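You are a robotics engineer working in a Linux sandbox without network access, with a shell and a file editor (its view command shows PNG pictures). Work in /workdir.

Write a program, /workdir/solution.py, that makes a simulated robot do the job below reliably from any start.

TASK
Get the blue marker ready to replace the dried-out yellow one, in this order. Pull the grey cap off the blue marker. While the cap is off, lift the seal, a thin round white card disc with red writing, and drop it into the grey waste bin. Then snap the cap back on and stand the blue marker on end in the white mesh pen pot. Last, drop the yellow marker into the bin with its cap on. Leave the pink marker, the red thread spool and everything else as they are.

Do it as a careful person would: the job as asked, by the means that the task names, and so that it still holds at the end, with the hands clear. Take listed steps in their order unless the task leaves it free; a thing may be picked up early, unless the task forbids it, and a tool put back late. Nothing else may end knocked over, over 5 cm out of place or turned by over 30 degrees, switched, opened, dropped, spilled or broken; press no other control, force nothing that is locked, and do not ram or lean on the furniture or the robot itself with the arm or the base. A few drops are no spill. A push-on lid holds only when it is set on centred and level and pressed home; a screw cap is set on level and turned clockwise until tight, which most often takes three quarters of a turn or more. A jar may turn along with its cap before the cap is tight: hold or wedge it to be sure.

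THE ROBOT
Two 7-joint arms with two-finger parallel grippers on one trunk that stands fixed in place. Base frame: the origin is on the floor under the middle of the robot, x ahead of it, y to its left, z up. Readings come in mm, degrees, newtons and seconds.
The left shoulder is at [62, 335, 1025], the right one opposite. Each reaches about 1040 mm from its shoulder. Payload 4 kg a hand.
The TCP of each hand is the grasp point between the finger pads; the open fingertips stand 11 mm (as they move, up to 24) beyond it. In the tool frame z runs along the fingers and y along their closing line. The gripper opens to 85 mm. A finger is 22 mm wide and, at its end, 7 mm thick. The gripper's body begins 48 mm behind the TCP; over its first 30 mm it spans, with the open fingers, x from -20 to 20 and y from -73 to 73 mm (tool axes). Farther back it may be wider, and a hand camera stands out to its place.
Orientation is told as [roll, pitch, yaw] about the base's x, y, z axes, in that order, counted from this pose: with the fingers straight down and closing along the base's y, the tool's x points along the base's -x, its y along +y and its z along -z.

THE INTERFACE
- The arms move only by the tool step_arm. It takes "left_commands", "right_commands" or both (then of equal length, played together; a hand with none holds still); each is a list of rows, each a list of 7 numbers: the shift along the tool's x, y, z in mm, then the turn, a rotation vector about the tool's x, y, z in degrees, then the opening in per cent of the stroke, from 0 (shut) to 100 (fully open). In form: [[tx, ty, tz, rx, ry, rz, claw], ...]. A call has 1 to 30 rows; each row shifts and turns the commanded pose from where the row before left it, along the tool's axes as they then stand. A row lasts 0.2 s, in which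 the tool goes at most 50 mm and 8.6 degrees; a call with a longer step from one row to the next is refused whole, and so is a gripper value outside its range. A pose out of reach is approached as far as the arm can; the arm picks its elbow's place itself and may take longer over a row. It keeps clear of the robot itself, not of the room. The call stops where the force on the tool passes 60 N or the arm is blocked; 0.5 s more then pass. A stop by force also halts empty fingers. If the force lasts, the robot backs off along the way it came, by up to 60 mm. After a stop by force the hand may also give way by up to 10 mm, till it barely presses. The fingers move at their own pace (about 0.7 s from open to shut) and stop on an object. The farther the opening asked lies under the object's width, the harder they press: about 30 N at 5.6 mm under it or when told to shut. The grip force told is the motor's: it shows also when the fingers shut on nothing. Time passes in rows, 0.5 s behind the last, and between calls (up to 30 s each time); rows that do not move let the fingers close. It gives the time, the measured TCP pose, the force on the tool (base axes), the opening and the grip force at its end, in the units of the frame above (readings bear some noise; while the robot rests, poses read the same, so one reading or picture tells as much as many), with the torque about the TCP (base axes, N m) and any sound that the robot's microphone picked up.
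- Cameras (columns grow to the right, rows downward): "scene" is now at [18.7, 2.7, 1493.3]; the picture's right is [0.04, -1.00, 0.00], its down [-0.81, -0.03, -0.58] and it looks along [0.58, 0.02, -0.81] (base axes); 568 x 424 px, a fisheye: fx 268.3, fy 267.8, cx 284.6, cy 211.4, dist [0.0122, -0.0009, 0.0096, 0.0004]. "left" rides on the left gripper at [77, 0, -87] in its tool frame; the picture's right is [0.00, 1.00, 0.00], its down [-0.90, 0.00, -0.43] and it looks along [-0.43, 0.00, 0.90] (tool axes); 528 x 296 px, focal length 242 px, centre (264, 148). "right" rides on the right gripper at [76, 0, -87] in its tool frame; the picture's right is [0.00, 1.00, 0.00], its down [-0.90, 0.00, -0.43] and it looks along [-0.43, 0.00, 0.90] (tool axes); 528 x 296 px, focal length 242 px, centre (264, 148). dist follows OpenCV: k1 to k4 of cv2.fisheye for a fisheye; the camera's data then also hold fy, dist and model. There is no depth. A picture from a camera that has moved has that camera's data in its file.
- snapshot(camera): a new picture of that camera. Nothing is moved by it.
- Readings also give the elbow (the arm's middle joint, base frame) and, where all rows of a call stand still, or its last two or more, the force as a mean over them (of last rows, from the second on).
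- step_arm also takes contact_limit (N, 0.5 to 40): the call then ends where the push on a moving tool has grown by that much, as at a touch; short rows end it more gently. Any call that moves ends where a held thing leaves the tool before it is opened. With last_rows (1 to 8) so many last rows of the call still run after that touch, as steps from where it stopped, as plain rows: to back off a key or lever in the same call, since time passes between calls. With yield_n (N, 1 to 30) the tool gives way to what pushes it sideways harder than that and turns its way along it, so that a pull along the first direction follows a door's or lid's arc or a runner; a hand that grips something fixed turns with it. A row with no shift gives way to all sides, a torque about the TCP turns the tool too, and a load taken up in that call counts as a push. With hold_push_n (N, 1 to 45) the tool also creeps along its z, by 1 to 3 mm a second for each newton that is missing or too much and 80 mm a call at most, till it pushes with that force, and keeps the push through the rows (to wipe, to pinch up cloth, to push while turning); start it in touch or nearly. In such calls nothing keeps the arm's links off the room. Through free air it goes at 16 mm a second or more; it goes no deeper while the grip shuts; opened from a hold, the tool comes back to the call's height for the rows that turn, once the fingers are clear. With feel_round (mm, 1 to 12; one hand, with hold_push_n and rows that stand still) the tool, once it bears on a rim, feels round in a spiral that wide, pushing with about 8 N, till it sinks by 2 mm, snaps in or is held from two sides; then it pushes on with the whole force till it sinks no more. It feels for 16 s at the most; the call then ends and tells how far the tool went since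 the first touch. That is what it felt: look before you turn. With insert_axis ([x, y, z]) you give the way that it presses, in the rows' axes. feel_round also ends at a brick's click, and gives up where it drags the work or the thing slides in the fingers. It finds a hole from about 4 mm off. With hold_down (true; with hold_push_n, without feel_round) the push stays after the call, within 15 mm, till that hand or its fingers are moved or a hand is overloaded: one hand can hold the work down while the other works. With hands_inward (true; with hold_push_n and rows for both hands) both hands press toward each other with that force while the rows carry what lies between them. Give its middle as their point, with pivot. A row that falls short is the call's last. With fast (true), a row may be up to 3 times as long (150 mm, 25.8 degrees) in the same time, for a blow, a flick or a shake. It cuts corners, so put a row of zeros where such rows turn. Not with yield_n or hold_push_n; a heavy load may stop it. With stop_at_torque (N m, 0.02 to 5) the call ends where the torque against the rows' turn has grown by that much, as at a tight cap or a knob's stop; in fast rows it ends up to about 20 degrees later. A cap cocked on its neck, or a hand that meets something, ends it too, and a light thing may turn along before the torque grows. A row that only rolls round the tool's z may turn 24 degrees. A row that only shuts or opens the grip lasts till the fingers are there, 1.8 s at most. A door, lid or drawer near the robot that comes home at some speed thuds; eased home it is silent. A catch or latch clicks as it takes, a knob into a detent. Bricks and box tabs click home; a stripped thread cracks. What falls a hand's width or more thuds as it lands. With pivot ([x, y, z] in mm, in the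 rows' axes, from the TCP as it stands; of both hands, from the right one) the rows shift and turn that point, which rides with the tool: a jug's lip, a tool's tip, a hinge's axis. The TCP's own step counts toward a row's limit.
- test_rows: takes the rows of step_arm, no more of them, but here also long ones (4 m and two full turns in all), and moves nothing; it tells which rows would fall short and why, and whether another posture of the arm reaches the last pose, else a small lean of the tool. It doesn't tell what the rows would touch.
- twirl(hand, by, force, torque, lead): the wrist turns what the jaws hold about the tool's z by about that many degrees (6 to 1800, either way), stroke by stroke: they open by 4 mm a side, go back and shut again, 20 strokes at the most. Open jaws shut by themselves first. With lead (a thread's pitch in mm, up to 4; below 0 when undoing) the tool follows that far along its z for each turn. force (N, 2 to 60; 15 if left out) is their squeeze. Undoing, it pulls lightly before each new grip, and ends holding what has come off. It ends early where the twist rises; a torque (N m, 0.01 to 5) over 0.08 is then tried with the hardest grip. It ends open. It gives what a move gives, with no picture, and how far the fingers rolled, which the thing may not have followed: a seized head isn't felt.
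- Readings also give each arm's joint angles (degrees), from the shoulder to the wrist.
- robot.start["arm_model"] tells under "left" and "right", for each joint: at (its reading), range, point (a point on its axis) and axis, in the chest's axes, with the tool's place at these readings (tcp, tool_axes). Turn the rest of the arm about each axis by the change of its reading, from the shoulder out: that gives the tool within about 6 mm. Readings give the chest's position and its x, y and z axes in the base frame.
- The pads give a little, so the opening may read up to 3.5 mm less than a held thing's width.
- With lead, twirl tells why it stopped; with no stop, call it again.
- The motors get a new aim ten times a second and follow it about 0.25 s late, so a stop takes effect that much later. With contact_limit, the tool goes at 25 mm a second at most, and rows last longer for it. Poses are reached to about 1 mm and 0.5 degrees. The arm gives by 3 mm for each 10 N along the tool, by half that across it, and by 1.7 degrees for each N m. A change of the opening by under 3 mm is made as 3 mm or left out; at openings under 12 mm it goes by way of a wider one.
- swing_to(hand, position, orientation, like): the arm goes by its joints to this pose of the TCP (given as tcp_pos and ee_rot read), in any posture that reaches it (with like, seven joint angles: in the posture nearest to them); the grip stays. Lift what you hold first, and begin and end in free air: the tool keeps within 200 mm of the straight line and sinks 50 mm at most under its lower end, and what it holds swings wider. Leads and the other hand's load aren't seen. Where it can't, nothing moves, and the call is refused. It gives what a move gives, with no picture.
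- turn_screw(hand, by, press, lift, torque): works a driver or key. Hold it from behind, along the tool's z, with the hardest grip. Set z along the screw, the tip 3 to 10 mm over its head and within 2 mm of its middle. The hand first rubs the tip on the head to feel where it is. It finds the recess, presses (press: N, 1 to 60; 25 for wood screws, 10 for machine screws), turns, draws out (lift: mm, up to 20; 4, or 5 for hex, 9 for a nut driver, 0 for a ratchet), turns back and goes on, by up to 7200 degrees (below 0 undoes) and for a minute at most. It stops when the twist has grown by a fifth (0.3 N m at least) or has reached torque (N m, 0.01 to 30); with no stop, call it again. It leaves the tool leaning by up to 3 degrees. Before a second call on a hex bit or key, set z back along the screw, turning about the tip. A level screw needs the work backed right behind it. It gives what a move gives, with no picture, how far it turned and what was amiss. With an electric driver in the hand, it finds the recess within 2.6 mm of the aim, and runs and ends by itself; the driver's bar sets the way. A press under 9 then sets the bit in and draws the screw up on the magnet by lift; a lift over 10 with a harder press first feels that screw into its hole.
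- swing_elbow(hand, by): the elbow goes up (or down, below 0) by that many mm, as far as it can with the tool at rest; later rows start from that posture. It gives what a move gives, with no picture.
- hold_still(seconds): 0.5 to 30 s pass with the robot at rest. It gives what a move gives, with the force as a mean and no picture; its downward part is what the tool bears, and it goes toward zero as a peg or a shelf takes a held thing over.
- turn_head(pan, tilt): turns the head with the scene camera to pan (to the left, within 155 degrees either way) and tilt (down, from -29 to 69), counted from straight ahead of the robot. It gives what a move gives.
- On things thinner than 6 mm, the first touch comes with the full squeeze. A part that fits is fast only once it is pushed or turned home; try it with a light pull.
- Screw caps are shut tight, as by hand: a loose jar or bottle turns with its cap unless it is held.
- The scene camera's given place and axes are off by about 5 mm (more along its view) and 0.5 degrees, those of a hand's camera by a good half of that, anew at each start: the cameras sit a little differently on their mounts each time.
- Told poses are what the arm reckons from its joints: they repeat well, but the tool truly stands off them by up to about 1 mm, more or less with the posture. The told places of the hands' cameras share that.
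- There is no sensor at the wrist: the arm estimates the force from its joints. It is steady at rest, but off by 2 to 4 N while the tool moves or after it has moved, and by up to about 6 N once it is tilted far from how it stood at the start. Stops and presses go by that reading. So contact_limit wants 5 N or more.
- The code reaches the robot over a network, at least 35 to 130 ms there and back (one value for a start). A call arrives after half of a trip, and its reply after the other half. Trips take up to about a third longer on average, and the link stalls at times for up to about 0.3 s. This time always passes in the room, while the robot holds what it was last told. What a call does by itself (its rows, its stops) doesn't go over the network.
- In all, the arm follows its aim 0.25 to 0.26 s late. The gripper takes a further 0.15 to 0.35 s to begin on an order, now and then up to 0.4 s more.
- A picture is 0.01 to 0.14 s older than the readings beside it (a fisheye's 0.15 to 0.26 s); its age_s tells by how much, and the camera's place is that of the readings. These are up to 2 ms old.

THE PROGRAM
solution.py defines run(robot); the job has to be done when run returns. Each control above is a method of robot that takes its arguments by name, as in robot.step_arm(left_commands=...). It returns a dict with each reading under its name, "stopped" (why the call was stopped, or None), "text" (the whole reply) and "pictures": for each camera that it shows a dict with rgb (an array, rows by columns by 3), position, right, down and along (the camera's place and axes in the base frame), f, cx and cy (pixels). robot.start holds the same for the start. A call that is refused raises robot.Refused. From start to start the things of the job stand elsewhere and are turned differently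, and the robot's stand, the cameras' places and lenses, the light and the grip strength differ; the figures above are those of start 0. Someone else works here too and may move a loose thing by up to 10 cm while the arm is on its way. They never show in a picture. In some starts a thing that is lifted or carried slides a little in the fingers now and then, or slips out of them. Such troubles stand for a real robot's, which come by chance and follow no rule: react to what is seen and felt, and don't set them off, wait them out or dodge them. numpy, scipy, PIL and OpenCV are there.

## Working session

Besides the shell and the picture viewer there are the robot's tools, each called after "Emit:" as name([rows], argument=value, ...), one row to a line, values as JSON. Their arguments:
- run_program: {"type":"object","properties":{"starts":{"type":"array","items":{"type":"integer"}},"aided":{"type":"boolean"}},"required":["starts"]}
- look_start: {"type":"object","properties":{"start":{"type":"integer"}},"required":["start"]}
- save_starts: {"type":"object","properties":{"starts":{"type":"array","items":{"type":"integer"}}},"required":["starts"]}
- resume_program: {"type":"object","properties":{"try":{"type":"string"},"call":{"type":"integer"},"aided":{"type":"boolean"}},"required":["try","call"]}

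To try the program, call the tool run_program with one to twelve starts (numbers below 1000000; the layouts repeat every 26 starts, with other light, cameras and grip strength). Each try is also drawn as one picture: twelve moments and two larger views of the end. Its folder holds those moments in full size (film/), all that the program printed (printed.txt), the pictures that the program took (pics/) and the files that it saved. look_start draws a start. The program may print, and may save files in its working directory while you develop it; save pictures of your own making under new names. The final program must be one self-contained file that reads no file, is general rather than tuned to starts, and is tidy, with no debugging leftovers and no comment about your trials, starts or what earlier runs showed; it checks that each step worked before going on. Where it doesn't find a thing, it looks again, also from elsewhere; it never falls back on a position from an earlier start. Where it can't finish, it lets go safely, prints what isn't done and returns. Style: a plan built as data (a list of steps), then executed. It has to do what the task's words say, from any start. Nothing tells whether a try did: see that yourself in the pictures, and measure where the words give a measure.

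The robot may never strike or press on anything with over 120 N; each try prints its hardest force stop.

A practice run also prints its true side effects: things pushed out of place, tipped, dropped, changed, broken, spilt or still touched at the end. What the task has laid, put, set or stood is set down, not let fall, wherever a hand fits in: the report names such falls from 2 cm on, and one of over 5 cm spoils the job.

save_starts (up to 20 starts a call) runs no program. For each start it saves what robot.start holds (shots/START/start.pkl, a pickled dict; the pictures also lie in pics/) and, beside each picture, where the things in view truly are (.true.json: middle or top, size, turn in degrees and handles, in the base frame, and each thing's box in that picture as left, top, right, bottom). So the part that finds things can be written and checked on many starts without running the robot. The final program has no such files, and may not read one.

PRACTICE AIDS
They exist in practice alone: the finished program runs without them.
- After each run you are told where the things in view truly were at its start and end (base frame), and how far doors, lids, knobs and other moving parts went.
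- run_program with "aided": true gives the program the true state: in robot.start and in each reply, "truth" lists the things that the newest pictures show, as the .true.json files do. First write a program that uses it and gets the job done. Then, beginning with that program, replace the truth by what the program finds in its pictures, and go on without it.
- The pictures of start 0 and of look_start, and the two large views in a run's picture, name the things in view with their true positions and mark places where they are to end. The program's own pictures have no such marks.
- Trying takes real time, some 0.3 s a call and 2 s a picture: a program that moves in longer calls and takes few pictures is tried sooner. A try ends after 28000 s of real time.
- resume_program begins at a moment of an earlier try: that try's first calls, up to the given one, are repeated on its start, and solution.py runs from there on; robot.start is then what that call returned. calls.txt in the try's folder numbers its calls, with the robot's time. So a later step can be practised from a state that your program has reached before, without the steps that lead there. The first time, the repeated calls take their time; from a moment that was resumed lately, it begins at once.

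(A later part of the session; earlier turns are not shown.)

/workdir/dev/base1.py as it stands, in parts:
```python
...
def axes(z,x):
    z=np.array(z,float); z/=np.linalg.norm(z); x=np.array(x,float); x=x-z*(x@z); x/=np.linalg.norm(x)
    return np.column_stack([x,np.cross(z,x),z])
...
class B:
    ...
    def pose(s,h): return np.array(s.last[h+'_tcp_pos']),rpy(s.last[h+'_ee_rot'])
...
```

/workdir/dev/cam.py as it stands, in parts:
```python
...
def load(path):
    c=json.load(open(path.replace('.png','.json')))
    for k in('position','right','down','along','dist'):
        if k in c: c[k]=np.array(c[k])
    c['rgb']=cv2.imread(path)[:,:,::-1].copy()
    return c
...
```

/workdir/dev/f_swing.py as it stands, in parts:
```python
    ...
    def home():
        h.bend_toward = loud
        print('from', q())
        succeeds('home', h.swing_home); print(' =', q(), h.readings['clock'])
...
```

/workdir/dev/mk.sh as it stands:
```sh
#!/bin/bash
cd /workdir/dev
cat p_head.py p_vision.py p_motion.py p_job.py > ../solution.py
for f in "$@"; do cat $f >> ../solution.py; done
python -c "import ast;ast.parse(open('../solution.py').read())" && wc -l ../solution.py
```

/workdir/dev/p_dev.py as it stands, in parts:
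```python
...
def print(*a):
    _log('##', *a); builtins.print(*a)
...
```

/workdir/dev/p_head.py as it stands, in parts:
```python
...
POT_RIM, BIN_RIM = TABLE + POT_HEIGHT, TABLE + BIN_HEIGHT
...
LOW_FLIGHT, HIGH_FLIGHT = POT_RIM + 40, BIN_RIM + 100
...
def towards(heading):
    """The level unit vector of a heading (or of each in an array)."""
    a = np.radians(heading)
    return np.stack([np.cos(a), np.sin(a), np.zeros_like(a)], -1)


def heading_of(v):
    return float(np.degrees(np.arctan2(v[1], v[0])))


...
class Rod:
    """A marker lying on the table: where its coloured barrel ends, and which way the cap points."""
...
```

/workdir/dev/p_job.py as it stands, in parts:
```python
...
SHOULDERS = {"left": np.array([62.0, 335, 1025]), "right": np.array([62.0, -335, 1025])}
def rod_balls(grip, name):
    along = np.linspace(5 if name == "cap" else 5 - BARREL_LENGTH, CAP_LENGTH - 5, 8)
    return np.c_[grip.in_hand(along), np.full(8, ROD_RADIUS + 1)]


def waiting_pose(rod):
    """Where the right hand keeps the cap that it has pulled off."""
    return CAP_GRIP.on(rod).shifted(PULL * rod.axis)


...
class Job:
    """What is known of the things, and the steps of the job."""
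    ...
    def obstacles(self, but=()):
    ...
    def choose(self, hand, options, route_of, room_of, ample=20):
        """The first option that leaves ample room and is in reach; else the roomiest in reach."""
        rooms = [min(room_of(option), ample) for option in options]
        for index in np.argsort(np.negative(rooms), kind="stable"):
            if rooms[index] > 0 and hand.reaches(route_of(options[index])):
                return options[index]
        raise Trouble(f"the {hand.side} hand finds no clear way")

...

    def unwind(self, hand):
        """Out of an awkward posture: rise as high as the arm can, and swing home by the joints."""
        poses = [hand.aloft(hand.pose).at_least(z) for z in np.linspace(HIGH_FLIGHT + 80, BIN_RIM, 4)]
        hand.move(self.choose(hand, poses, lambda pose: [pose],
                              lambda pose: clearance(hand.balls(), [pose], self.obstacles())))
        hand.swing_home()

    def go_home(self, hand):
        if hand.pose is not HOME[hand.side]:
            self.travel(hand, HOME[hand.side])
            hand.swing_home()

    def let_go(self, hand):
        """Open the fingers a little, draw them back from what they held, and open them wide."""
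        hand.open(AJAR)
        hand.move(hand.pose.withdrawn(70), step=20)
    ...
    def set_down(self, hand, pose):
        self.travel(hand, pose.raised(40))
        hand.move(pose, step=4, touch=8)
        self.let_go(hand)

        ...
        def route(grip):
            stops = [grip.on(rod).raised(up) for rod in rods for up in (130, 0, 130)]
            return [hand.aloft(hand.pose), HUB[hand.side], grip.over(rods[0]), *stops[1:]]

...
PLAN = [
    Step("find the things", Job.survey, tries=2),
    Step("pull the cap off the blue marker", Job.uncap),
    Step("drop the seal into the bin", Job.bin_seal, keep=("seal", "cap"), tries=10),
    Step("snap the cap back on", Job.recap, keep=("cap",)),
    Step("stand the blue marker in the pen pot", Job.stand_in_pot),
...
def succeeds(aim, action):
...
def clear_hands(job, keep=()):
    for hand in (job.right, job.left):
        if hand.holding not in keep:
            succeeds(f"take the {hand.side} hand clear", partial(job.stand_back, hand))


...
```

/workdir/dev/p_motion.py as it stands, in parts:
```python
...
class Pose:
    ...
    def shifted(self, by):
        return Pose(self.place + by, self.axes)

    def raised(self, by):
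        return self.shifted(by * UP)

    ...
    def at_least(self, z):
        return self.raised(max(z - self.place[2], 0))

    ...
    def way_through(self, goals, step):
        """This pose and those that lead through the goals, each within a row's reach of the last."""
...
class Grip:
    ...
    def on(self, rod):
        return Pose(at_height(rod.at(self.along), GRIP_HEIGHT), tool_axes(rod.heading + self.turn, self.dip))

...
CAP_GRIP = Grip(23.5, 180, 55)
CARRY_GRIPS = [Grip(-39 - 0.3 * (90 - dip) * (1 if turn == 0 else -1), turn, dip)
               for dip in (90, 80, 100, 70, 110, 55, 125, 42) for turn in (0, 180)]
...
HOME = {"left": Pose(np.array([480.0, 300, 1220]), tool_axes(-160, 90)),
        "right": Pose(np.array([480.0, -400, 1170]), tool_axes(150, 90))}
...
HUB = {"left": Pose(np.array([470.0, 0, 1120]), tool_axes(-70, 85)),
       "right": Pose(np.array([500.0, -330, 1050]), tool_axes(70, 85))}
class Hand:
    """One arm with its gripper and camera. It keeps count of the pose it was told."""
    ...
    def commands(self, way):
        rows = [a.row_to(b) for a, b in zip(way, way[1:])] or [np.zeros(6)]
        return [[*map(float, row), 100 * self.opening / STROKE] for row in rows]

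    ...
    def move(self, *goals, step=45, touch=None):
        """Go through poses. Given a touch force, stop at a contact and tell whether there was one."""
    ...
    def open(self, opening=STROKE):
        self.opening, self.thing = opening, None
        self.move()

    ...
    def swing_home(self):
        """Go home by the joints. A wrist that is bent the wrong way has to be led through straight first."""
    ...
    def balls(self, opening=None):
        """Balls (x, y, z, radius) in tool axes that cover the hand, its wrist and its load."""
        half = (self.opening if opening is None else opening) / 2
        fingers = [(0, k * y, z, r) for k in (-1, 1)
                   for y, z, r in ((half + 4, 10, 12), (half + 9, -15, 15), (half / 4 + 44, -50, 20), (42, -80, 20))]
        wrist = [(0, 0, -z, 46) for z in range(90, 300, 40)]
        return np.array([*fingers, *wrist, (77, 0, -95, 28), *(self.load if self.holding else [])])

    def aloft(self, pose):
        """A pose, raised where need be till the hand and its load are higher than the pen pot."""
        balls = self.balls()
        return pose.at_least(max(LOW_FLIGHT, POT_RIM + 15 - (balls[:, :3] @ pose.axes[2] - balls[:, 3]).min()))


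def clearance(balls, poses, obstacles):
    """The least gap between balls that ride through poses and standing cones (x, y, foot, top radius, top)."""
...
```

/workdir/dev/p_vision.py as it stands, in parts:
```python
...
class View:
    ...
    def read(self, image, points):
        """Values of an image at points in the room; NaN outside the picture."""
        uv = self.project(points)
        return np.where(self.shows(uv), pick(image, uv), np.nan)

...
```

Emit:
run_program(starts=[514,515,516,517,518,519,520,521,522,523,529,531])

```text
start 514: the program ran to its end; ended at 167 s after 154 calls; force stops 0; side effects: none; picture: runs/043_start514/film.png
truly, at the start (base frame, mm): marker middle [600.0, -102.0, 768.0], turned -90.0 degrees; round greeting topper middle [600.0, 40.0, 803.0], turned -90.0 degrees; pen pot top [628.0, -320.0, 764.0], turned 121.0 degrees; marker middle [580.0, 138.0, 768.0], turned -90.0 degrees
truly, at the end (base frame, mm): marker middle [628.0, -322.0, 829.0], turned 111.0 degrees; round greeting topper middle [537.0, 416.0, 764.0], turned -73.0 degrees; bin top [568.0, 402.0, 764.0], turned 86.0 degrees; marker middle [575.0, 401.0, 772.0], turned 10.0 degrees; marker cap middle [628.0, -322.0, 886.0], turned 112.0 degrees; waste bin middle [568.0, 402.0, 895.0], turned 86.0 degrees; pen pot middle [628.0, -320.0, 809.0], turned 121.0 degrees
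truly, parts that move: gift box lip turns from 0 (shut) to 36 (open) degrees: -0 at the start, -0 to -0 on the way, -0 at the end; tapered flap turns from 90 (shut) to -2 (open) degrees: -2 at the start, -2 to -2 on the way, -2 at the end; square flap turns from 90 (shut) to 6 (open) degrees: 6 at the start, 6 to 6 on the way, 6 at the end; gift box side turns from 0 (shut) to 10 (open) degrees: 0 at the start, 0 to 0 on the way, 0 at the end; gift box lip turns from 0 (shut) to 36 (open) degrees: -0 at the start, -0 to -0 on the way, -0 at the end; rhinestone pack end turns from -30 (shut) to 30 (open) degrees: 16.5 at the start, 16.5 to 16.5 on the way, 16.5 at the end; gift box lip turns from 0 (shut) to 36 (open) degrees: -0 at the start, -0 to -0 on the way, -0 at the end; card blank front turns from 0 (shut) to 150 (open) degrees: 30 at the start, 30 to 30 on the way, 30 at the end
Could not pull the cap off the blue marker: stopped in row 6 (left hand): the held thing left the tool; the commanded pose is now the measured one.
The job is done.

start 515: the program ran to its end; ended at 146 s after 129 calls; force stops 0; side effects: none; picture: runs/043_start515/film.png
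truly, at the start (base frame, mm): marker middle [650.0, -152.0, 768.0], turned -90.0 degrees; round greeting topper middle [650.0, -10.0, 803.0], turned -90.0 degrees; pen pot top [543.0, -477.0, 764.0], turned 162.0 degrees; marker middle [630.0, 88.0, 768.0], turned -90.0 degrees
truly, at the end (base frame, mm): marker middle [543.0, -478.0, 829.0], turned 93.0 degrees; round greeting topper middle [610.0, 324.0, 764.0], turned -105.0 degrees; bin top [610.0, 300.0, 764.0], turned -90.0 degrees; pen pot top [543.0, -477.0, 764.0], turned 162.0 degrees; marker middle [611.0, 297.0, 772.0], turned -68.0 degrees; marker cap middle [543.0, -478.0, 886.0], turned 93.0 degrees; waste bin middle [610.0, 300.0, 895.0], turned -90.0 degrees; pen pot middle [543.0, -477.0, 809.0], turned 162.0 degrees
truly, parts that move: gift box lip turns from 0 (shut) to 36 (open) degrees: -0 at the start, -0 to -0 on the way, -0 at the end; tapered flap turns from 90 (shut) to -2 (open) degrees: -2 at the start, -2 to -2 on the way, -2 at the end; gift box side turns from 0 (shut) to 10 (open) degrees: 0 at the start, 0 to 0 on the way, 0 at the end; square flap turns from 90 (shut) to 6 (open) degrees: 6 at the start, 6 to 6 on the way, 6 at the end; rhinestone pack end turns from -30 (shut) to 30 (open) degrees: 16.5 at the start, 16.5 to 16.5 on the way, 16.5 at the end; gift box lip turns from 0 (shut) to 36 (open) degrees: -0 at the start, -0 to -0 on the way, -0 at the end; gift box lip turns from 0 (shut) to 36 (open) degrees: -0 at the start, -0 to -0 on the way, -0 at the end; card blank front turns from 0 (shut) to 150 (open) degrees: 30 at the start, 30 to 30 on the way, 30 at the end
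The job is done.

start 516: the program ran to its end; ended at 137 s after 129 calls; force stops 0; side effects: none; picture: runs/043_start516/film.png
truly, at the start (base frame, mm): marker middle [650.0, -152.0, 768.0], turned -90.0 degrees; round greeting topper middle [650.0, -10.0, 803.0], turned -90.0 degrees; pen pot top [539.0, -407.0, 764.0], turned 145.0 degrees; marker middle [630.0, 88.0, 768.0], turned -90.0 degrees
truly, at the end (base frame, mm): marker middle [540.0, -410.0, 829.0], turned 101.0 degrees; round greeting topper middle [547.0, 319.0, 764.0], turned -109.0 degrees; bin top [575.0, 297.0, 764.0], turned -90.0 degrees; pen pot top [539.0, -407.0, 764.0], turned 145.0 degrees; marker middle [580.0, 296.0, 772.0], turned -72.0 degrees; marker cap middle [540.0, -410.0, 886.0], turned 101.0 degrees; waste bin middle [575.0, 297.0, 895.0], turned -90.0 degrees; pen pot middle [539.0, -407.0, 809.0], turned 145.0 degrees
truly, parts that move: gift box lip turns from 0 (shut) to 36 (open) degrees: -0 at the start, -0 to -0 on the way, -0 at the end; tapered flap turns from 90 (shut) to -2 (open) degrees: -2 at the start, -2 to -2 on the way, -2 at the end; gift box side turns from 0 (shut) to 10 (open) degrees: 0 at the start, 0 to 0 on the way, 0 at the end; square flap turns from 90 (shut) to 6 (open) degrees: 6 at the start, 6 to 6 on the way, 6 at the end; rhinestone pack end turns from -30 (shut) to 30 (open) degrees: 16.5 at the start, 16.5 to 16.5 on the way, 16.5 at the end; gift box lip turns from 0 (shut) to 36 (open) degrees: -0 at the start, -0 to -0 on the way, -0 at the end; gift box lip turns from 0 (shut) to 36 (open) degrees: -0 at the start, -0 to -0 on the way, -0 at the end; card blank front turns from 0 (shut)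 to 150 (open) degrees: 30 at the start, 30 to 30 on the way, 30 at the end
The job is done.

start 517: the program ran to its end; ended at 185 s after 152 calls; force stops 0; side effects: none; picture: runs/043_start517/film.png
truly, at the start (base frame, mm): marker middle [600.0, -152.0, 768.0], turned -90.0 degrees; round greeting topper middle [600.0, -10.0, 803.0], turned -90.0 degrees; pen pot top [621.0, -393.0, 764.0], turned -179.0 degrees; marker middle [580.0, 88.0, 768.0], turned -90.0 degrees
truly, at the end (base frame, mm): marker middle [623.0, -396.0, 829.0], turned 104.0 degrees; round greeting topper middle [573.0, 361.0, 764.0], turned -86.0 degrees; bin top [567.0, 333.0, 764.0], turned 92.0 degrees; pen pot top [621.0, -393.0, 764.0], turned -179.0 degrees; marker middle [608.0, 347.0, 772.0], turned 79.0 degrees; marker cap middle [623.0, -396.0, 886.0], turned 104.0 degrees; waste bin middle [567.0, 333.0, 895.0], turned 92.0 degrees; pen pot middle [621.0, -393.0, 809.0], turned -179.0 degrees
truly, parts that move: gift box lip turns from 0 (shut) to 36 (open) degrees: -0 at the start, -0 to -0 on the way, -0 at the end; tapered flap turns from 90 (shut) to -2 (open) degrees: -2 at the start, -2 to -2 on the way, -2 at the end; square flap turns from 90 (shut) to 6 (open) degrees: 6 at the start, 6 to 6 on the way, 6 at the end; gift box side turns from 0 (shut) to 10 (open) degrees: 0 at the start, 0 to 0 on the way, 0 at the end; gift box lip turns from 0 (shut) to 36 (open) degrees: -0 at the start, -0 to -0 on the way, -0 at the end; rhinestone pack end turns from -30 (shut) to 30 (open) degrees: 16.5 at the start, 16.5 to 16.5 on the way, 16.5 at the end; gift box lip turns from 0 (shut) to 36 (open) degrees: -0 at the start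, -0 to -0 on the way, -0 at the end; card blank front turns from 0 (shut) to 150 (open) degrees: 30 at the start, 30 to 30 on the way, 30 at the end
The job is done.

start 518: the program ran to its end; ended at 172 s after 151 calls; force stops 0; side effects: none; picture: runs/043_start518/film.png
truly, at the start (base frame, mm): marker middle [600.0, -102.0, 768.0], turned -90.0 degrees; round greeting topper middle [600.0, 40.0, 803.0], turned -90.0 degrees; pen pot top [553.0, -303.0, 764.0], turned -103.0 degrees; marker middle [580.0, 138.0, 768.0], turned -90.0 degrees
truly, at the end (base frame, mm): marker middle [554.0, -297.0, 829.0], turned 114.0 degrees; round greeting topper middle [477.0, 466.0, 764.0], turned -97.0 degrees; bin top [528.0, 464.0, 764.0], turned 79.0 degrees; pen pot top [553.0, -303.0, 764.0], turned -103.0 degrees; marker middle [534.0, 464.0, 772.0], turned -70.0 degrees; marker cap middle [554.0, -297.0, 886.0], turned 114.0 degrees; waste bin middle [528.0, 464.0, 895.0], turned 79.0 degrees; pen pot middle [553.0, -303.0, 809.0], turned -103.0 degrees
truly, parts that move: gift box lip turns from 0 (shut) to 36 (open) degrees: -0 at the start, -0 to -0 on the way, -0 at the end; tapered flap turns from 90 (shut) to -2 (open) degrees: -2 at the start, -2 to -2 on the way, -2 at the end; gift box side turns from 0 (shut) to 10 (open) degrees: 0 at the start, 0 to 0 on the way, 0 at the end; square flap turns from 90 (shut) to 6 (open) degrees: 6 at the start, 6 to 6 on the way, 6 at the end; rhinestone pack end turns from -30 (shut) to 30 (open) degrees: 16.5 at the start, 16.5 to 16.5 on the way, 16.5 at the end; gift box lip turns from 0 (shut) to 36 (open) degrees: -0 at the start, -0 to -0 on the way, -0 at the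 end; gift box lip turns from 0 (shut) to 36 (open) degrees: -0 at the start, -0 to -0 on the way, -0 at the end; card blank front turns from 0 (shut) to 150 (open) degrees: 30 at the start, 30 to 30 on the way, 30 at the end
Could not pull the cap off the blue marker: stopped in row 4 (left hand): the held thing left the tool; the commanded pose is now the measured one.
The job is done.

start 519: the program ran to its end; ended at 273 s after 206 calls; force stops 0; side effects: none; picture: runs/043_start519/film.png
truly, at the start (base frame, mm): marker middle [650.0, -152.0, 768.0], turned -90.0 degrees; round greeting topper middle [650.0, -10.0, 803.0], turned -90.0 degrees; pen pot top [675.0, -340.0, 764.0], turned 73.0 degrees; marker middle [630.0, 88.0, 768.0], turned -90.0 degrees
truly, at the end (base frame, mm): marker middle [673.0, -335.0, 829.0], turned -161.0 degrees; round greeting topper middle [616.0, 327.0, 764.0], turned -91.0 degrees; bin top [626.0, 303.0, 764.0], turned 0.0 degrees; pen pot top [675.0, -340.0, 764.0], turned 73.0 degrees; marker middle [639.0, 305.0, 772.0], turned -15.0 degrees; marker cap middle [673.0, -335.0, 886.0], turned -161.0 degrees; waste bin middle [626.0, 303.0, 895.0], turned 0.0 degrees; pen pot middle [675.0, -340.0, 809.0], turned 73.0 degrees
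truly, parts that move: gift box lip turns from 0 (shut) to 36 (open) degrees: -0 at the start, -0 to -0 on the way, -0 at the end; tapered flap turns from 90 (shut) to -2 (open) degrees: -2 at the start, -2 to -2 on the way, -2 at the end; square flap turns from 90 (shut) to 6 (open) degrees: 6 at the start, 6 to 6 on the way, 6 at the end; gift box side turns from 0 (shut) to 10 (open) degrees: 0 at the start, 0 to 0 on the way, 0 at the end; gift box lip turns from 0 (shut) to 36 (open) degrees: -0 at the start, -0 to -0 on the way, -0 at the end; rhinestone pack end turns from -30 (shut) to 30 (open) degrees: 16.5 at the start, 16.5 to 16.5 on the way, 16.5 at the end; gift box lip turns from 0 (shut) to 36 (open) degrees: -0 at the start, -0 to -0 on the way, -0 at the end
Could not stand the blue marker in the pen pot: stopped in row 5 (right hand): the held thing left the tool; the commanded pose is now the measured one.
The job is done.

start 520: the program ran to its end; ended at 144 s after 130 calls; force stops 0; side effects: none; picture: runs/043_start520/film.png
truly, at the start (base frame, mm): marker middle [650.0, -152.0, 768.0], turned -90.0 degrees; round greeting topper middle [650.0, -10.0, 803.0], turned -90.0 degrees; pen pot top [545.0, -432.0, 764.0], turned -119.0 degrees; marker middle [630.0, 88.0, 768.0], turned -90.0 degrees
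truly, at the end (base frame, mm): marker middle [546.0, -433.0, 829.0], turned 98.0 degrees; round greeting topper middle [614.0, 325.0, 764.0], turned -109.0 degrees; bin top [610.0, 300.0, 764.0], turned -90.0 degrees; pen pot top [545.0, -432.0, 764.0], turned -119.0 degrees; marker middle [616.0, 297.0, 772.0], turned -84.0 degrees; marker cap middle [546.0, -433.0, 886.0], turned 99.0 degrees; waste bin middle [610.0, 300.0, 895.0], turned -90.0 degrees; pen pot middle [545.0, -432.0, 809.0], turned -119.0 degrees
truly, parts that move: gift box lip turns from 0 (shut) to 36 (open) degrees: -0 at the start, -0 to -0 on the way, -0 at the end; tapered flap turns from 90 (shut) to -2 (open) degrees: -2 at the start, -2 to -2 on the way, -2 at the end; gift box side turns from 0 (shut) to 10 (open) degrees: 0 at the start, 0 to 0 on the way, 0 at the end; square flap turns from 90 (shut) to 6 (open) degrees: 6 at the start, 6 to 6 on the way, 6 at the end; rhinestone pack end turns from -30 (shut) to 30 (open) degrees: 16.5 at the start, 16.5 to 16.5 on the way, 16.5 at the end; gift box lip turns from 0 (shut) to 36 (open) degrees: -0 at the start, -0 to -0 on the way, -0 at the end; gift box lip turns from 0 (shut) to 36 (open) degrees: -0 at the start, -0 to -0 on the way, -0 at the end
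The job is done.

start 521: the program ran to its end; ended at 156 s after 134 calls; force stops 0; side effects: none; picture: runs/043_start521/film.png
truly, at the start (base frame, mm): marker middle [550.0, -152.0, 768.0], turned -90.0 degrees; round greeting topper middle [550.0, -10.0, 803.0], turned -90.0 degrees; pen pot top [421.0, -492.0, 764.0], turned 15.0 degrees; marker middle [530.0, 88.0, 768.0], turned -90.0 degrees; waste bin middle [489.0, 364.0, 895.0], turned 178.0 degrees
truly, at the end (base frame, mm): marker middle [422.0, -496.0, 829.0], turned 87.0 degrees; round greeting topper middle [493.0, 391.0, 764.0], turned -99.0 degrees; bin top [489.0, 364.0, 764.0], turned 178.0 degrees; pen pot top [421.0, -492.0, 764.0], turned 15.0 degrees; marker middle [459.0, 336.0, 772.0], turned 36.0 degrees; marker cap middle [422.0, -496.0, 886.0], turned 87.0 degrees; waste bin middle [489.0, 364.0, 895.0], turned 178.0 degrees; pen pot middle [421.0, -492.0, 809.0], turned 15.0 degrees; marker cap middle [493.0, 290.0, 772.0], turned 36.0 degrees
truly, parts that move: gift box lip turns from 0 (shut) to 36 (open) degrees: -0 at the start, -0 to -0 on the way, -0 at the end; tapered flap turns from 90 (shut) to -2 (open) degrees: -2 at the start, -2 to -2 on the way, -2 at the end; gift box side turns from 0 (shut) to 10 (open) degrees: 0 at the start, 0 to 0 on the way, 0 at the end; square flap turns from 90 (shut) to 6 (open) degrees: 6 at the start, 6 to 6 on the way, 6 at the end; rhinestone pack end turns from -30 (shut) to 30 (open) degrees: 16.5 at the start, 16.5 to 16.5 on the way, 16.5 at the end; gift box lip turns from 0 (shut) to 36 (open) degrees: -0 at the start, -0 to -0 on the way, -0 at the end; gift box lip turns from 0 (shut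) to 36 (open) degrees: -0 at the start, -0 to -0 on the way, -0 at the end; card blank front turns from 0 (shut) to 150 (open) degrees: 30 at the start, 30 to 30 on the way, 30 at the end
The job is done.

start 522: the program ran to its end; ended at 171 s after 152 calls; force stops 0; side effects: none; picture: runs/043_start522/film.png
truly, at the start (base frame, mm): marker middle [550.0, -102.0, 768.0], turned -90.0 degrees; round greeting topper middle [550.0, 40.0, 803.0], turned -90.0 degrees; pen pot top [620.0, -282.0, 764.0], turned 6.0 degrees; marker middle [530.0, 138.0, 768.0], turned -90.0 degrees
truly, at the end (base frame, mm): marker middle [619.0, -283.0, 829.0], turned 115.0 degrees; round greeting topper middle [517.0, 478.0, 764.0], turned -71.0 degrees; bin top [519.0, 449.0, 764.0], turned -174.0 degrees; pen pot top [620.0, -282.0, 764.0], turned 6.0 degrees; marker middle [526.0, 448.0, 772.0], turned -69.0 degrees; marker cap middle [619.0, -283.0, 886.0], turned 115.0 degrees; waste bin middle [519.0, 449.0, 895.0], turned -174.0 degrees; pen pot middle [620.0, -282.0, 809.0], turned 6.0 degrees
truly, parts that move: gift box lip turns from 0 (shut) to 36 (open) degrees: -0 at the start, -0 to -0 on the way, -0 at the end; tapered flap turns from 90 (shut) to -2 (open) degrees: -2 at the start, -2 to -2 on the way, -2 at the end; square flap turns from 90 (shut) to 6 (open) degrees: 6 at the start, 6 to 6 on the way, 6 at the end; gift box side turns from 0 (shut) to 10 (open) degrees: 0 at the start, 0 to 0 on the way, 0 at the end; gift box lip turns from 0 (shut) to 36 (open) degrees: -0 at the start, -0 to -0 on the way, -0 at the end; rhinestone pack end turns from -30 (shut) to 30 (open) degrees: 16.5 at the start, 16.5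 to 16.5 on the way, 16.5 at the end; gift box lip turns from 0 (shut) to 36 (open) degrees: -0 at the start, -0 to -0 on the way, -0 at the end; card blank front turns from 0 (shut) to 150 (open) degrees: 30 at the start, 30 to 30 on the way, 30 at the end
The job is done.

start 523: the program ran to its end; ended at 182 s after 152 calls; force stops 0; side effects: none; picture: runs/043_start523/film.png
truly, at the start (base frame, mm): marker middle [600.0, -152.0, 768.0], turned -90.0 degrees; round greeting topper middle [600.0, -10.0, 803.0], turned -90.0 degrees; pen pot top [683.0, -312.0, 764.0], turned 104.0 degrees; marker middle [580.0, 88.0, 768.0], turned -90.0 degrees
truly, at the end (base frame, mm): marker middle [684.0, -317.0, 829.0], turned 111.0 degrees; round greeting topper middle [490.0, 404.0, 764.0], turned -87.0 degrees; bin top [525.0, 383.0, 764.0], turned 86.0 degrees; marker middle [553.0, 384.0, 772.0], turned -125.0 degrees; marker cap middle [684.0, -317.0, 886.0], turned 112.0 degrees; waste bin middle [525.0, 383.0, 895.0], turned 86.0 degrees; pen pot middle [683.0, -312.0, 809.0], turned 104.0 degrees
truly, parts that move: gift box lip turns from 0 (shut) to 36 (open) degrees: -0 at the start, -0 to -0 on the way, -0 at the end; tapered flap turns from 90 (shut) to -2 (open) degrees: -2 at the start, -2 to -2 on the way, -2 at the end; square flap turns from 90 (shut) to 6 (open) degrees: 6 at the start, 6 to 6 on the way, 6 at the end; gift box side turns from 0 (shut) to 10 (open) degrees: 0 at the start, 0 to 0 on the way, 0 at the end; gift box lip turns from 0 (shut) to 36 (open) degrees: -0 at the start, -0 to -0 on the way, -0 at the end; rhinestone pack end turns from -30 (shut) to 30 (open) degrees: 16.5 at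 the start, 16.5 to 16.5 on the way, 16.5 at the end; gift box lip turns from 0 (shut) to 36 (open) degrees: -0 at the start, -0 to -0 on the way, -0 at the end; card blank front turns from 0 (shut) to 150 (open) degrees: 30 at the start, 30 to 30 on the way, 30 at the end
The job is done.

start 529: the program ran to its end; ended at 191 s after 149 calls; force stops 0; side effects: none; picture: runs/043_start529/film.png
truly, at the start (base frame, mm): marker middle [600.0, -202.0, 768.0], turned -90.0 degrees; round greeting topper middle [600.0, -60.0, 803.0], turned -90.0 degrees; pen pot top [618.0, -430.0, 764.0], turned -127.0 degrees; marker middle [580.0, 38.0, 768.0], turned -90.0 degrees
truly, at the end (base frame, mm): marker middle [616.0, -425.0, 829.0], turned 101.0 degrees; round greeting topper middle [515.0, 371.0, 764.0], turned -80.0 degrees; bin top [526.0, 358.0, 764.0], turned 11.0 degrees; pen pot top [618.0, -430.0, 764.0], turned -127.0 degrees; marker middle [484.0, 353.0, 772.0], turned 100.0 degrees; marker cap middle [616.0, -425.0, 886.0], turned 100.0 degrees; waste bin middle [526.0, 358.0, 895.0], turned 11.0 degrees; pen pot middle [618.0, -430.0, 809.0], turned -127.0 degrees; marker cap middle [498.0, 297.0, 772.0], turned 104.0 degrees
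truly, parts that move: gift box lip turns from 0 (shut) to 36 (open) degrees: -0 at the start, -0 to -0 on the way, -0 at the end; tapered flap turns from 90 (shut) to -2 (open) degrees: -2 at the start, -2 to -2 on the way, -2 at the end; square flap turns from 90 (shut) to 6 (open) degrees: 6 at the start, 6 to 6 on the way, 6 at the end; gift box side turns from 0 (shut) to 10 (open) degrees: 0 at the start, 0 to 0 on the way, 0 at the end; rhinestone pack end turns from -30 (shut) to 30 (open) degrees: 16.5 at the start, 16.5 to 16.5 on the way, 16.5 at the end; gift box lip turns from 0 (shut) to 36 (open) degrees: -0 at the start, -0 to -0 on the way, -0 at the end; card blank front turns from 0 (shut) to 150 (open) degrees: 30 at the start, 30 to 30 on the way, 30 at the end; gift box lip turns from 0 (shut) to 36 (open) degrees: -0 at the start, -0 to -0 on the way, -0 at the end
The job is done.

start 531: the program ran to its end; ended at 126 s after 239 calls; force stops 0; side effects: none; picture: runs/043_start531/film.png
truly, at the start (base frame, mm): marker middle [550.0, -152.0, 768.0], turned -90.0 degrees; round greeting topper middle [550.0, -10.0, 803.0], turned -90.0 degrees; pen pot top [622.0, -380.0, 764.0], turned 112.0 degrees; marker middle [530.0, 88.0, 768.0], turned -90.0 degrees; waste bin middle [467.0, 322.0, 895.0], turned 173.0 degrees
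truly, at the end (base frame, mm): marker middle [638.0, -175.0, 768.0], turned -88.0 degrees; pen pot top [622.0, -380.0, 764.0], turned 112.0 degrees; marker middle [530.0, 88.0, 768.0], turned -90.0 degrees; gift box lip middle [745.0, -94.0, 783.0], turned to -0.0 degrees (shut 0.0, open 36.0); unfinished gift box middle [758.0, -117.0, 780.0], turned 44.0 degrees; gift box lip middle [749.0, -98.0, 764.0], turned to -0.0 degrees (shut 0.0, open 36.0); marker cap middle [551.0, -260.0, 768.0], turned -90.0 degrees; tapered flap middle [802.0, -152.0, 815.0], turned to -2.0 degrees (shut 90.0, open -2.0); gift box lip middle [771.0, -69.0, 783.0], turned to -0.0 degrees (shut 0.0, open 36.0); square flap middle [809.0, -158.0, 782.0], turned to 5.0 degrees (shut 90.0, open 5.0); thread spool middle [550.0, -10.0, 781.0], turned -90.0 degrees; bone folder middle [765.0, -267.0, 763.0], turned -139.0 degrees; pen pot middle [622.0, -380.0, 809.0], turned 112.0 degrees; card offcut middle [879.0, -220.0, 760.0], turned -90.0 degrees; spool of white ribbon middle [774.0, -379.0, 765.0], turned -125.0 degrees; pack of red rhinestones middle [775.0, -384.0, 771.0], turned -64.0 degrees
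truly, parts that move: gift box lip turns from 0 (shut) to 36 (open) degrees: -0 at the start, -0 to -0 on the way, -0 at the end; tapered flap turns from 90 (shut) to -2 (open) degrees: -2 at the start, -2 to -2 on the way, -2 at the end; gift box side turns from 0 (shut) to 10 (open) degrees: 0 at the start, 0 to 0 on the way, 0 at the end; square flap turns from 90 (shut) to 6 (open) degrees: 6 at the start, 6 to 6 on the way, 6 at the end; rhinestone pack end turns from -30 (shut) to 30 (open) degrees: 16.5 at the start, 16.5 to 16.5 on the way, 16.5 at the end; gift box lip turns from 0 (shut) to 36 (open) degrees: -0 at the start, -0 to -0 on the way, -0 at the end; square flap turns from 90 (shut) to 5 (open) degrees: 5 at the start, 5 to 5 on the way, 5 at the end
Could not snap the cap back on: the blue marker is not where it was.
Could not snap the cap back on: the left hand finds no clear way.
Could not take the left hand clear: the left hand finds no clear way.
Could not snap the cap back on: the left hand finds no clear way.
Could not take the left hand clear: the left hand finds no clear way.
Could not snap the cap back on: the left hand finds no clear way.
Could not take the left hand clear: the left hand finds no clear way.
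Could not snap the cap back on: the left hand finds no clear way.
Could not take the left hand clear: the left hand finds no clear way.
Could not snap the cap back on: the left hand finds no clear way.
Could not take the left hand clear: the left hand finds no clear way.
Could not snap the cap back on: the left hand finds no clear way.
Could not take the left hand clear: the left hand finds no clear way.
Could not snap the cap back on: the left hand finds no clear way.
Could not take the left hand clear: the left hand finds no clear way.
Could not take the left hand clear: the left hand finds no clear way.
Not done: snap the cap back on; stand the blue marker in the pen pot; drop the yellow marker into the bin.
```

View /workdir/runs/043_start531/film.png

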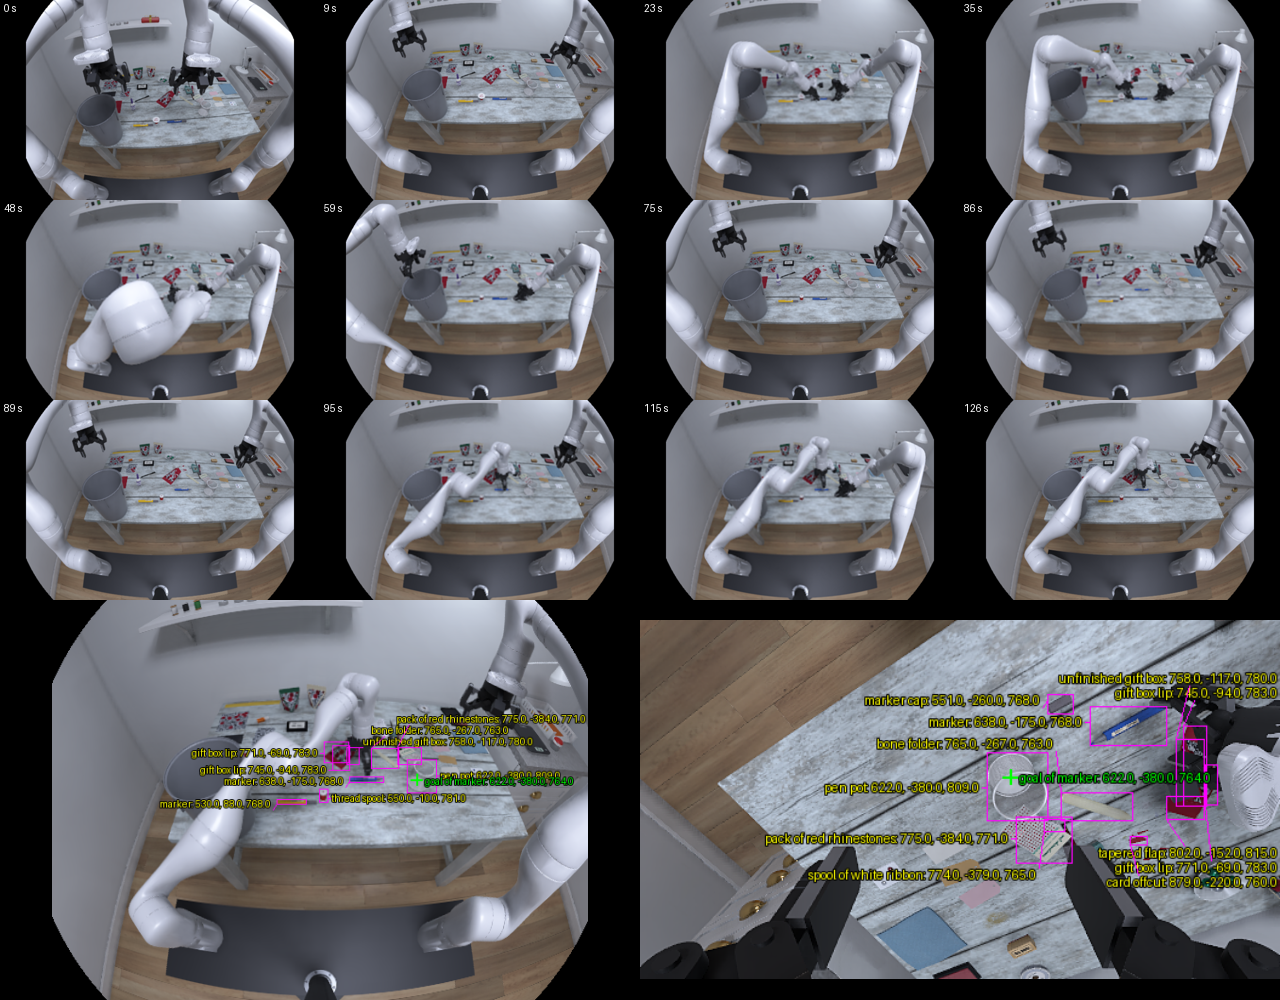

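```bash
cd /workdir/dev && ./mk.sh p_dev.py
```

```text
1464 ../solution.py
```

Emit:
run_program(starts=[531], aided=true)

```text
start 531: the program ran to its end; ended at 195 s after 153 calls; force stops 0; side effects: none; picture: runs/044_start531/film.png
truly, at the start (base frame, mm): marker middle [550.0, -152.0, 768.0], turned -90.0 degrees; round greeting topper middle [550.0, -10.0, 803.0], turned -90.0 degrees; pen pot top [622.0, -380.0, 764.0], turned 112.0 degrees; marker middle [530.0, 88.0, 768.0], turned -90.0 degrees; waste bin middle [467.0, 322.0, 895.0], turned 173.0 degrees
truly, at the end (base frame, mm): marker middle [621.0, -375.0, 829.0], turned 106.0 degrees; round greeting topper middle [452.0, 343.0, 764.0], turned -104.0 degrees; bin top [467.0, 322.0, 764.0], turned 173.0 degrees; marker middle [498.0, 326.0, 772.0], turned 13.0 degrees; marker cap middle [621.0, -375.0, 886.0], turned 106.0 degrees; waste bin middle [467.0, 322.0, 895.0], turned 173.0 degrees; pen pot middle [622.0, -380.0, 809.0], turned 112.0 degrees; marker cap middle [511.0, 270.0, 772.0], turned 13.0 degrees
truly, parts that move: gift box lip turns from 0 (shut) to 36 (open) degrees: -0 at the start, -0 to -0 on the way, -0 at the end; tapered flap turns from 90 (shut) to -2 (open) degrees: -2 at the start, -2 to -2 on the way, -2 at the end; square flap turns from 90 (shut) to 6 (open) degrees: 6 at the start, 6 to 6 on the way, 6 at the end; gift box side turns from 0 (shut) to 10 (open) degrees: 0 at the start, 0 to 0 on the way, 0 at the end; rhinestone pack end turns from -30 (shut) to 30 (open) degrees: 16.5 at the start, 16.5 to 16.5 on the way, 16.5 at the end; gift box lip turns from 0 (shut) to 36 (open) degrees: -0 at the start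, -0 to -0 on the way, -0 at the end; gift box lip turns from 0 (shut) to 36 (open) degrees: -0 at the start, -0 to -0 on the way, -0 at the end; card blank front turns from 0 (shut) to 150 (open) degrees: 30 at the start, 30 to 30 on the way, 30 at the end
The job is done.
```

```bash
cd /workdir/dev && cp bak7/solution.py ../solution.py; cd ../runs/043_start531; ls pics | grep png | tr '\n' ' '; echo; awk '$1>=52 && $1<=135' calls.txt | awk '{if($4==p){n++}else{if(n)printf("(+%d) ",n); n=0; printf("%s:%s:%s ",$1,$2,$4)}; p=$4}'; echo; cat /workdir/dev/f_pre.py /workdir/dev/f_shift.py | cut -c1-220
```

```text
000_left.png 000_right.png 000_scene.png 006_left.png 007_right.png 008_right.png 009_left.png 011_scene.png 012_left.png 014_scene.png 017_left.png 019_left.png 027_right.png 031_right.png 035_right.png 043_left.png 047_left.png 058_left.png 065_left.png 071_scene.png 076_scene.png 080_left.png 083_left.png 089_scene.png 091_scene.png 093_scene.png 099_left.png 102_left.png 
52:57.2:step_arm (+1) 54:58.2:test_rows 55:59.0:step_arm 56:59.0:snapshot 57:59.2:test_rows 58:61.6:step_arm 59:68.6:swing_to 60:69.6:turn_head 61:69.7:snapshot 62:69.9:test_rows 63:72.8:step_arm 64:73.6:swing_to 65:74.7:turn_head 66:74.8:snapshot 67:74.9:test_rows (+1) 69:78.3:step_arm 70:78.4:snapshot 71:80.0:step_arm 72:80.0:snapshot 73:80.3:test_rows 74:84.6:step_arm 75:86.1:swing_to 76:87.2:turn_head 77:87.3:snapshot 78:88.5:turn_head 79:88.5:snapshot 80:89.7:turn_head 81:89.8:snapshot 82:89.9:test_rows (+3) 86:94.0:step_arm 87:94.1:snapshot 88:95.4:step_arm 89:95.5:snapshot 90:97.1:step_arm (+2) 93:99.9:test_rows (+8) 102:101.7:step_arm (+2) 105:104.9:test_rows 

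FAULTS = [lambda g: ['drop', 'blue', int(g.integers(1, 14))], lambda g: ['drop', 'yellow', int(g.integers(1, 16))]]
_real = _run
def _run(robot):
    fault, robot.fault = robot.fault, None
    job = Job(robot); job.survey(); g = robot.rng
    for name in ('blue', 'yellow'):
        for _ in range(200):
            rod = job.known[name]; h = rod.heading + g.uniform(-1, 1) * g.choice([20, 60, 180])
            spot = Rod(rod.at(-39) + g.uniform(50, 100) * towards(g.uniform(0, 360)) + 39 * towards(h), wrap(h))
            pts = spot.at(np.linspace(-100, 32, 12))
            if pts[:, 0].max() > job.known['spool'][0] + 100 or pts[:, 0].min() < job.known['spool'][0] - 165: continue
            if clearance(np.c_[pts, np.full(12, 8)], [Pose(np.zeros(3), np.eye(3))], job.obstacles(but=[name])) < 8: continue
            try: grip = job.carry_grip(job.left, name, spot)
            except Trouble: continue
            print('PRE', name, spot.at(-39), round(spot.heading))
            try:
                job.take(job.left, name, grip); del job.known[name]; job.set_down(job.left, grip.on(spot)); job.known[name] = spot
            except Trouble as e: print('pre failed', e); job.stand_back(job.left)
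            job.go_home(job.left)
            break
    robot.start = dict(job.left.readings); robot.fault = fault
    _real(robot)

def _shift(job, name, lo=35, hi=100, only_x=False):
    g = job.robot.rng
    d = g.uniform(lo, hi) * towards(g.choice([0, 180.]) if only_x else g.uniform(0, 360))
    k = job.known.get(name)
    if k is None: return
    job.known[name] = Rod(k.shoulder + d, k.heading + g.uniform(-20, 20)) if isinstance(k, Rod) else k + d
    if name == 'seal': job.known['spool'] = job.known['seal']
    print('SHIFT', name, d)
_done = set()
def _hook(method, after=False):
    f = getattr(Job, method)
    def wrapped(self, *a, **k):
        import sys
        fr = sys._getframe(1); st = []
        while fr: st.append(fr.f_code.co_name); fr = fr.f_back
        step = next(x for x in st if x in ('uncap', 'bin_seal', 'recap', 'stand_in_pot', 'bin_yellow', 'survey'))
        name = next(x for x in a if isinstance(x, str)); key = (method, step, name)
        if 'pull_cap' in st or 'cap_gap' in st or key in _done: return f(self, *a, **k)
        _done.add(key)
        if not after: _shift(self, name)
        r = f(self, *a, **k)
        if after and self.robot.rng.random() < 0.5: _shift(self, name, only_x=True)
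        return r
    setattr(Job, method, wrapped)
_hook('take'); _hook('sight'); _hook('watch', True)
```

```bash
cd /workdir/dev && cat > f_stuck.py <<'E'


def run(robot):
    np.set_printoptions(precision=0, suppress=True, linewidth=200)
    rd = dict(robot.start); h = Hand(robot, 'left', rd); h.opening = 0
    print(h.pose.place, h.pose.axes[:, 2] * 100, h.pose.axes[:, 0] * 100, rd['left_joint angles'], rd['left_elbow'], h.width)
    for name, goals in (('up60', [h.pose.raised(60)]), ('up115', [h.pose.raised(115)]), ('up130', [h.pose.raised(130)]), ('up245', [h.pose.at_least(BIN_RIM)]),
                        ('hub', [h.pose.raised(115), HUB['left']]), ('back', [h.pose.raised(60), h.pose.shifted([-50, 50, 130]), HUB['left']])):
        print(name, robot.test_rows(left_commands=h.commands([h.pose, *goals]))['text'][:230])
E
./mk.sh f_stuck.py
```

```text
1397 ../solution.py
```

Emit:
resume_program(try="043_start531", call=92)

```text
start 531: the program ran to its end; ended at 100 s after 6 calls; force stops 0; side effects: blue marker is still touched; blue marker/cap is still touched; picture: runs/045_start531/film.png
truly, at the start (base frame, mm): marker middle [550.0, -152.0, 768.0], turned -90.0 degrees; round greeting topper middle [550.0, -10.0, 803.0], turned -90.0 degrees; pen pot top [622.0, -380.0, 764.0], turned 112.0 degrees; marker middle [530.0, 88.0, 768.0], turned -90.0 degrees; waste bin middle [467.0, 322.0, 895.0], turned 173.0 degrees
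truly, at the end (base frame, mm): marker middle [637.0, -175.0, 768.0], turned 0.0 degrees; round greeting topper middle [436.0, 340.0, 764.0], turned -109.0 degrees; pen pot top [622.0, -380.0, 764.0], turned 112.0 degrees; marker middle [530.0, 88.0, 768.0], turned -90.0 degrees; marker cap middle [486.0, -404.0, 1153.0], turned 150.0 degrees; gift box lip middle [745.0, -94.0, 783.0], turned to -0.0 degrees (shut 0.0, open 36.0); unfinished gift box middle [758.0, -117.0, 780.0], turned 44.0 degrees; bone folder middle [765.0, -267.0, 763.0], turned -139.0 degrees; tapered flap middle [802.0, -152.0, 815.0], turned to -2.0 degrees (shut 90.0, open -2.0); gift box lip middle [771.0, -69.0, 783.0], turned to -0.0 degrees (shut 0.0, open 36.0); thread spool middle [550.0, -10.0, 781.0], turned -90.0 degrees; gift box side middle [808.0, -92.0, 785.0], turned to 0.0 degrees (shut 0.0, open 10.0); square flap middle [827.0, -129.0, 813.0], turned to 6.0 degrees (shut 90.0, open 6.0); pen pot middle [622.0, -380.0, 809.0], turned 112.0 degrees; marker cap middle [530.0, 31.0, 768.0], turned -90.0 degrees; card offcut middle [879.0, -220.0, 760.0], turned -90.0 degrees
truly, parts that move: gift box lip turns from 0 (shut) to 36 (open) degrees: -0 at the start, -0 to -0 on the way, -0 at the end; tapered flap turns from 90 (shut) to -2 (open) degrees: -2 at the start, -2 to -2 on the way, -2 at the end; gift box side turns from 0 (shut) to 10 (open) degrees: 0 at the start, 0 to 0 on the way, 0 at the end; square flap turns from 90 (shut) to 6 (open) degrees: 6 at the start, 6 to 6 on the way, 6 at the end; rhinestone pack end turns from -30 (shut) to 30 (open) degrees: 16.5 at the start, 16.5 to 16.5 on the way, 16.5 at the end; gift box lip turns from 0 (shut) to 36 (open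) degrees: -0 at the start, -0 to -0 on the way, -0 at the end
[ 637. -172.  787.] [  0. -18. -98.] [  3. -98.  18.] [38.7, 79.8, 10.8, 11.5, -18.7, 82.6, 52.5] [387.1, 74.8, 1098.1] 16.0
up60 every row is in reach
up115 left hand would fall short: row 1 (row 1: joint 4 at its end (1 is at the shoulder); short by 58.0 mm and 0.0 degrees; no clear posture reaches the last pose from here; it does with the tool turned by [-10.0, -11.0, 2.0] degrees a
up130 left hand would fall short: row 1 (row 1: joint 4 at its end (1 is at the shoulder); short by 76.0 mm and 0.0 degrees; no clear posture reaches the last pose from here; it does with the tool turned by [-10.0, -11.0, 2.0] degrees a
up245 left hand would fall short: row 1 (row 1: joint 4 at its end (1 is at the shoulder); short by 183.0 mm and 0.0 degrees; no clear posture reaches the last pose from here; it does with the tool turned by [1.0, -30.0, 5.0] degrees ab
hub left hand would fall short: row 1 (row 1: joint 4 at its end (1 is at the shoulder); short by 58.0 mm and 0.0 degrees; another posture of the arm reaches the last pose)
back every row is in reach
```

```bash
cd /workdir/dev && python - <<'E'
s=open('p_job.py').read()
old=s[s.index('    def unwind(self, hand):'):s.index('    def go_home(self, hand):')]
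new='''    def unwind(self, hand):
        """Out of an awkward posture: rise as high as the arm can, drawing in if it is stretched, and swing home."""
        inward, risen = towards(heading_of(SHOULDERS[hand.side] - hand.pose.place)), hand.aloft(hand.pose)
        heights = np.linspace(HIGH_FLIGHT + 80, BIN_RIM, 4)
        routes = [[risen.at_least(z)] for z in heights]
        routes += [[hand.pose.raised(up), risen.shifted(by / 2 * inward), risen.at_least(z).shifted(by * inward)]
                   for up in (40, 10) for by in (120, 240) for z in heights[::3]]

        def room(route):
            return clearance(hand.balls(), route[0].way_through(route, 20), self.obstacles())

        hand.move(*self.choose(hand, routes, lambda route: route, room, ample=10))
        hand.swing_home()

'''
s=s.replace(old,new); open('p_job.py','w').write(s)
E
cat > f_stuck.py <<'E'


def _run(robot):
    import pickle, glob
    st = pickle.load(open(sorted(glob.glob('/workdir/shots/*/start.pkl'))[0], 'rb'))
    robot.start = dict(robot.start); robot.start.setdefault('arm_model', st['arm_model'])
    job = Job(robot); l, r = job.left, job.right
    job.seat = 24.3; job.known.update(spool=np.array([550., -10, 803]), pot=np.array([622., -380, 764]), bin=np.array([467., 322, 1030]), yellow=Rod(np.array([530., 49, 768]), -90.))
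    r.pose = HOME['right']; r.opening, r.thing, r.load, r.picked_up_at = 0, 'cap', rod_balls(CAP_GRIP, 'cap'), waiting_pose(Rod(np.array([550., -191, 768]), -90.))
    grip = next(g for g in CARRY_GRIPS if g.dip == 80 and g.turn == 0)
    l.opening, l.thing, l.load, l.picked_up_at = 0, 'blue', rod_balls(grip, 'blue'), l.pose
    spot = Rod(np.array([510.6, -201.7, 768.]), -90.)
    job.set_down(l, grip.on(spot)); job.known['blue'] = spot; job.go_home(l)
    for step in PLAN[3:]:
        for _ in range(step.tries):
            if succeeds(step.aim, partial(step.action, job)): break
            clear_hands(job, step.keep)
    print('end')
E
./mk.sh p_dev.py f_stuck.py
```

```text
1489 ../solution.py
```

Emit:
resume_program(try="043_start531", call=92, aided=true)

```text
start 531: the program ran to its end; ended at 204 s after 92 calls; force stops 0; side effects: none; picture: runs/046_start531/film.png
truly, at the start (base frame, mm): marker middle [550.0, -152.0, 768.0], turned -90.0 degrees; round greeting topper middle [550.0, -10.0, 803.0], turned -90.0 degrees; pen pot top [622.0, -380.0, 764.0], turned 112.0 degrees; marker middle [530.0, 88.0, 768.0], turned -90.0 degrees; waste bin middle [467.0, 322.0, 895.0], turned 173.0 degrees
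truly, at the end (base frame, mm): marker middle [623.0, -379.0, 829.0], turned 105.0 degrees; round greeting topper middle [436.0, 340.0, 764.0], turned -109.0 degrees; bin top [467.0, 322.0, 764.0], turned 173.0 degrees; pen pot top [622.0, -380.0, 764.0], turned 112.0 degrees; marker middle [518.0, 329.0, 772.0], turned -1.0 degrees; marker cap middle [623.0, -379.0, 886.0], turned 106.0 degrees; waste bin middle [467.0, 322.0, 895.0], turned 173.0 degrees; pen pot middle [622.0, -380.0, 809.0], turned 112.0 degrees; marker cap middle [517.0, 272.0, 772.0], turned -1.0 degrees
truly, parts that move: gift box lip turns from 0 (shut) to 36 (open) degrees: -0 at the start, -0 to -0 on the way, -0 at the end; gift box lip turns from 0 (shut) to 36 (open) degrees: -0 at the start, -0 to -0 on the way, -0 at the end; tapered flap turns from 90 (shut) to -2 (open) degrees: -2 at the start, -2 to -2 on the way, -2 at the end; rhinestone pack end turns from -30 (shut) to 30 (open) degrees: 16.5 at the start, 16.5 to 16.5 on the way, 16.5 at the end; gift box lip turns from 0 (shut) to 36 (open) degrees: -0 at the start, -0 to -0 on the way, -0 at the end; gift box side turns from 0 (shut) to 10 (open) degrees: 0 at the start, 0 to 0 on the way, 0 at the end; card blank front turns from 0 (shut) to 150 (open) degrees: 30 at the start, 30 to 30 on the way, 30 at the end
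end
```

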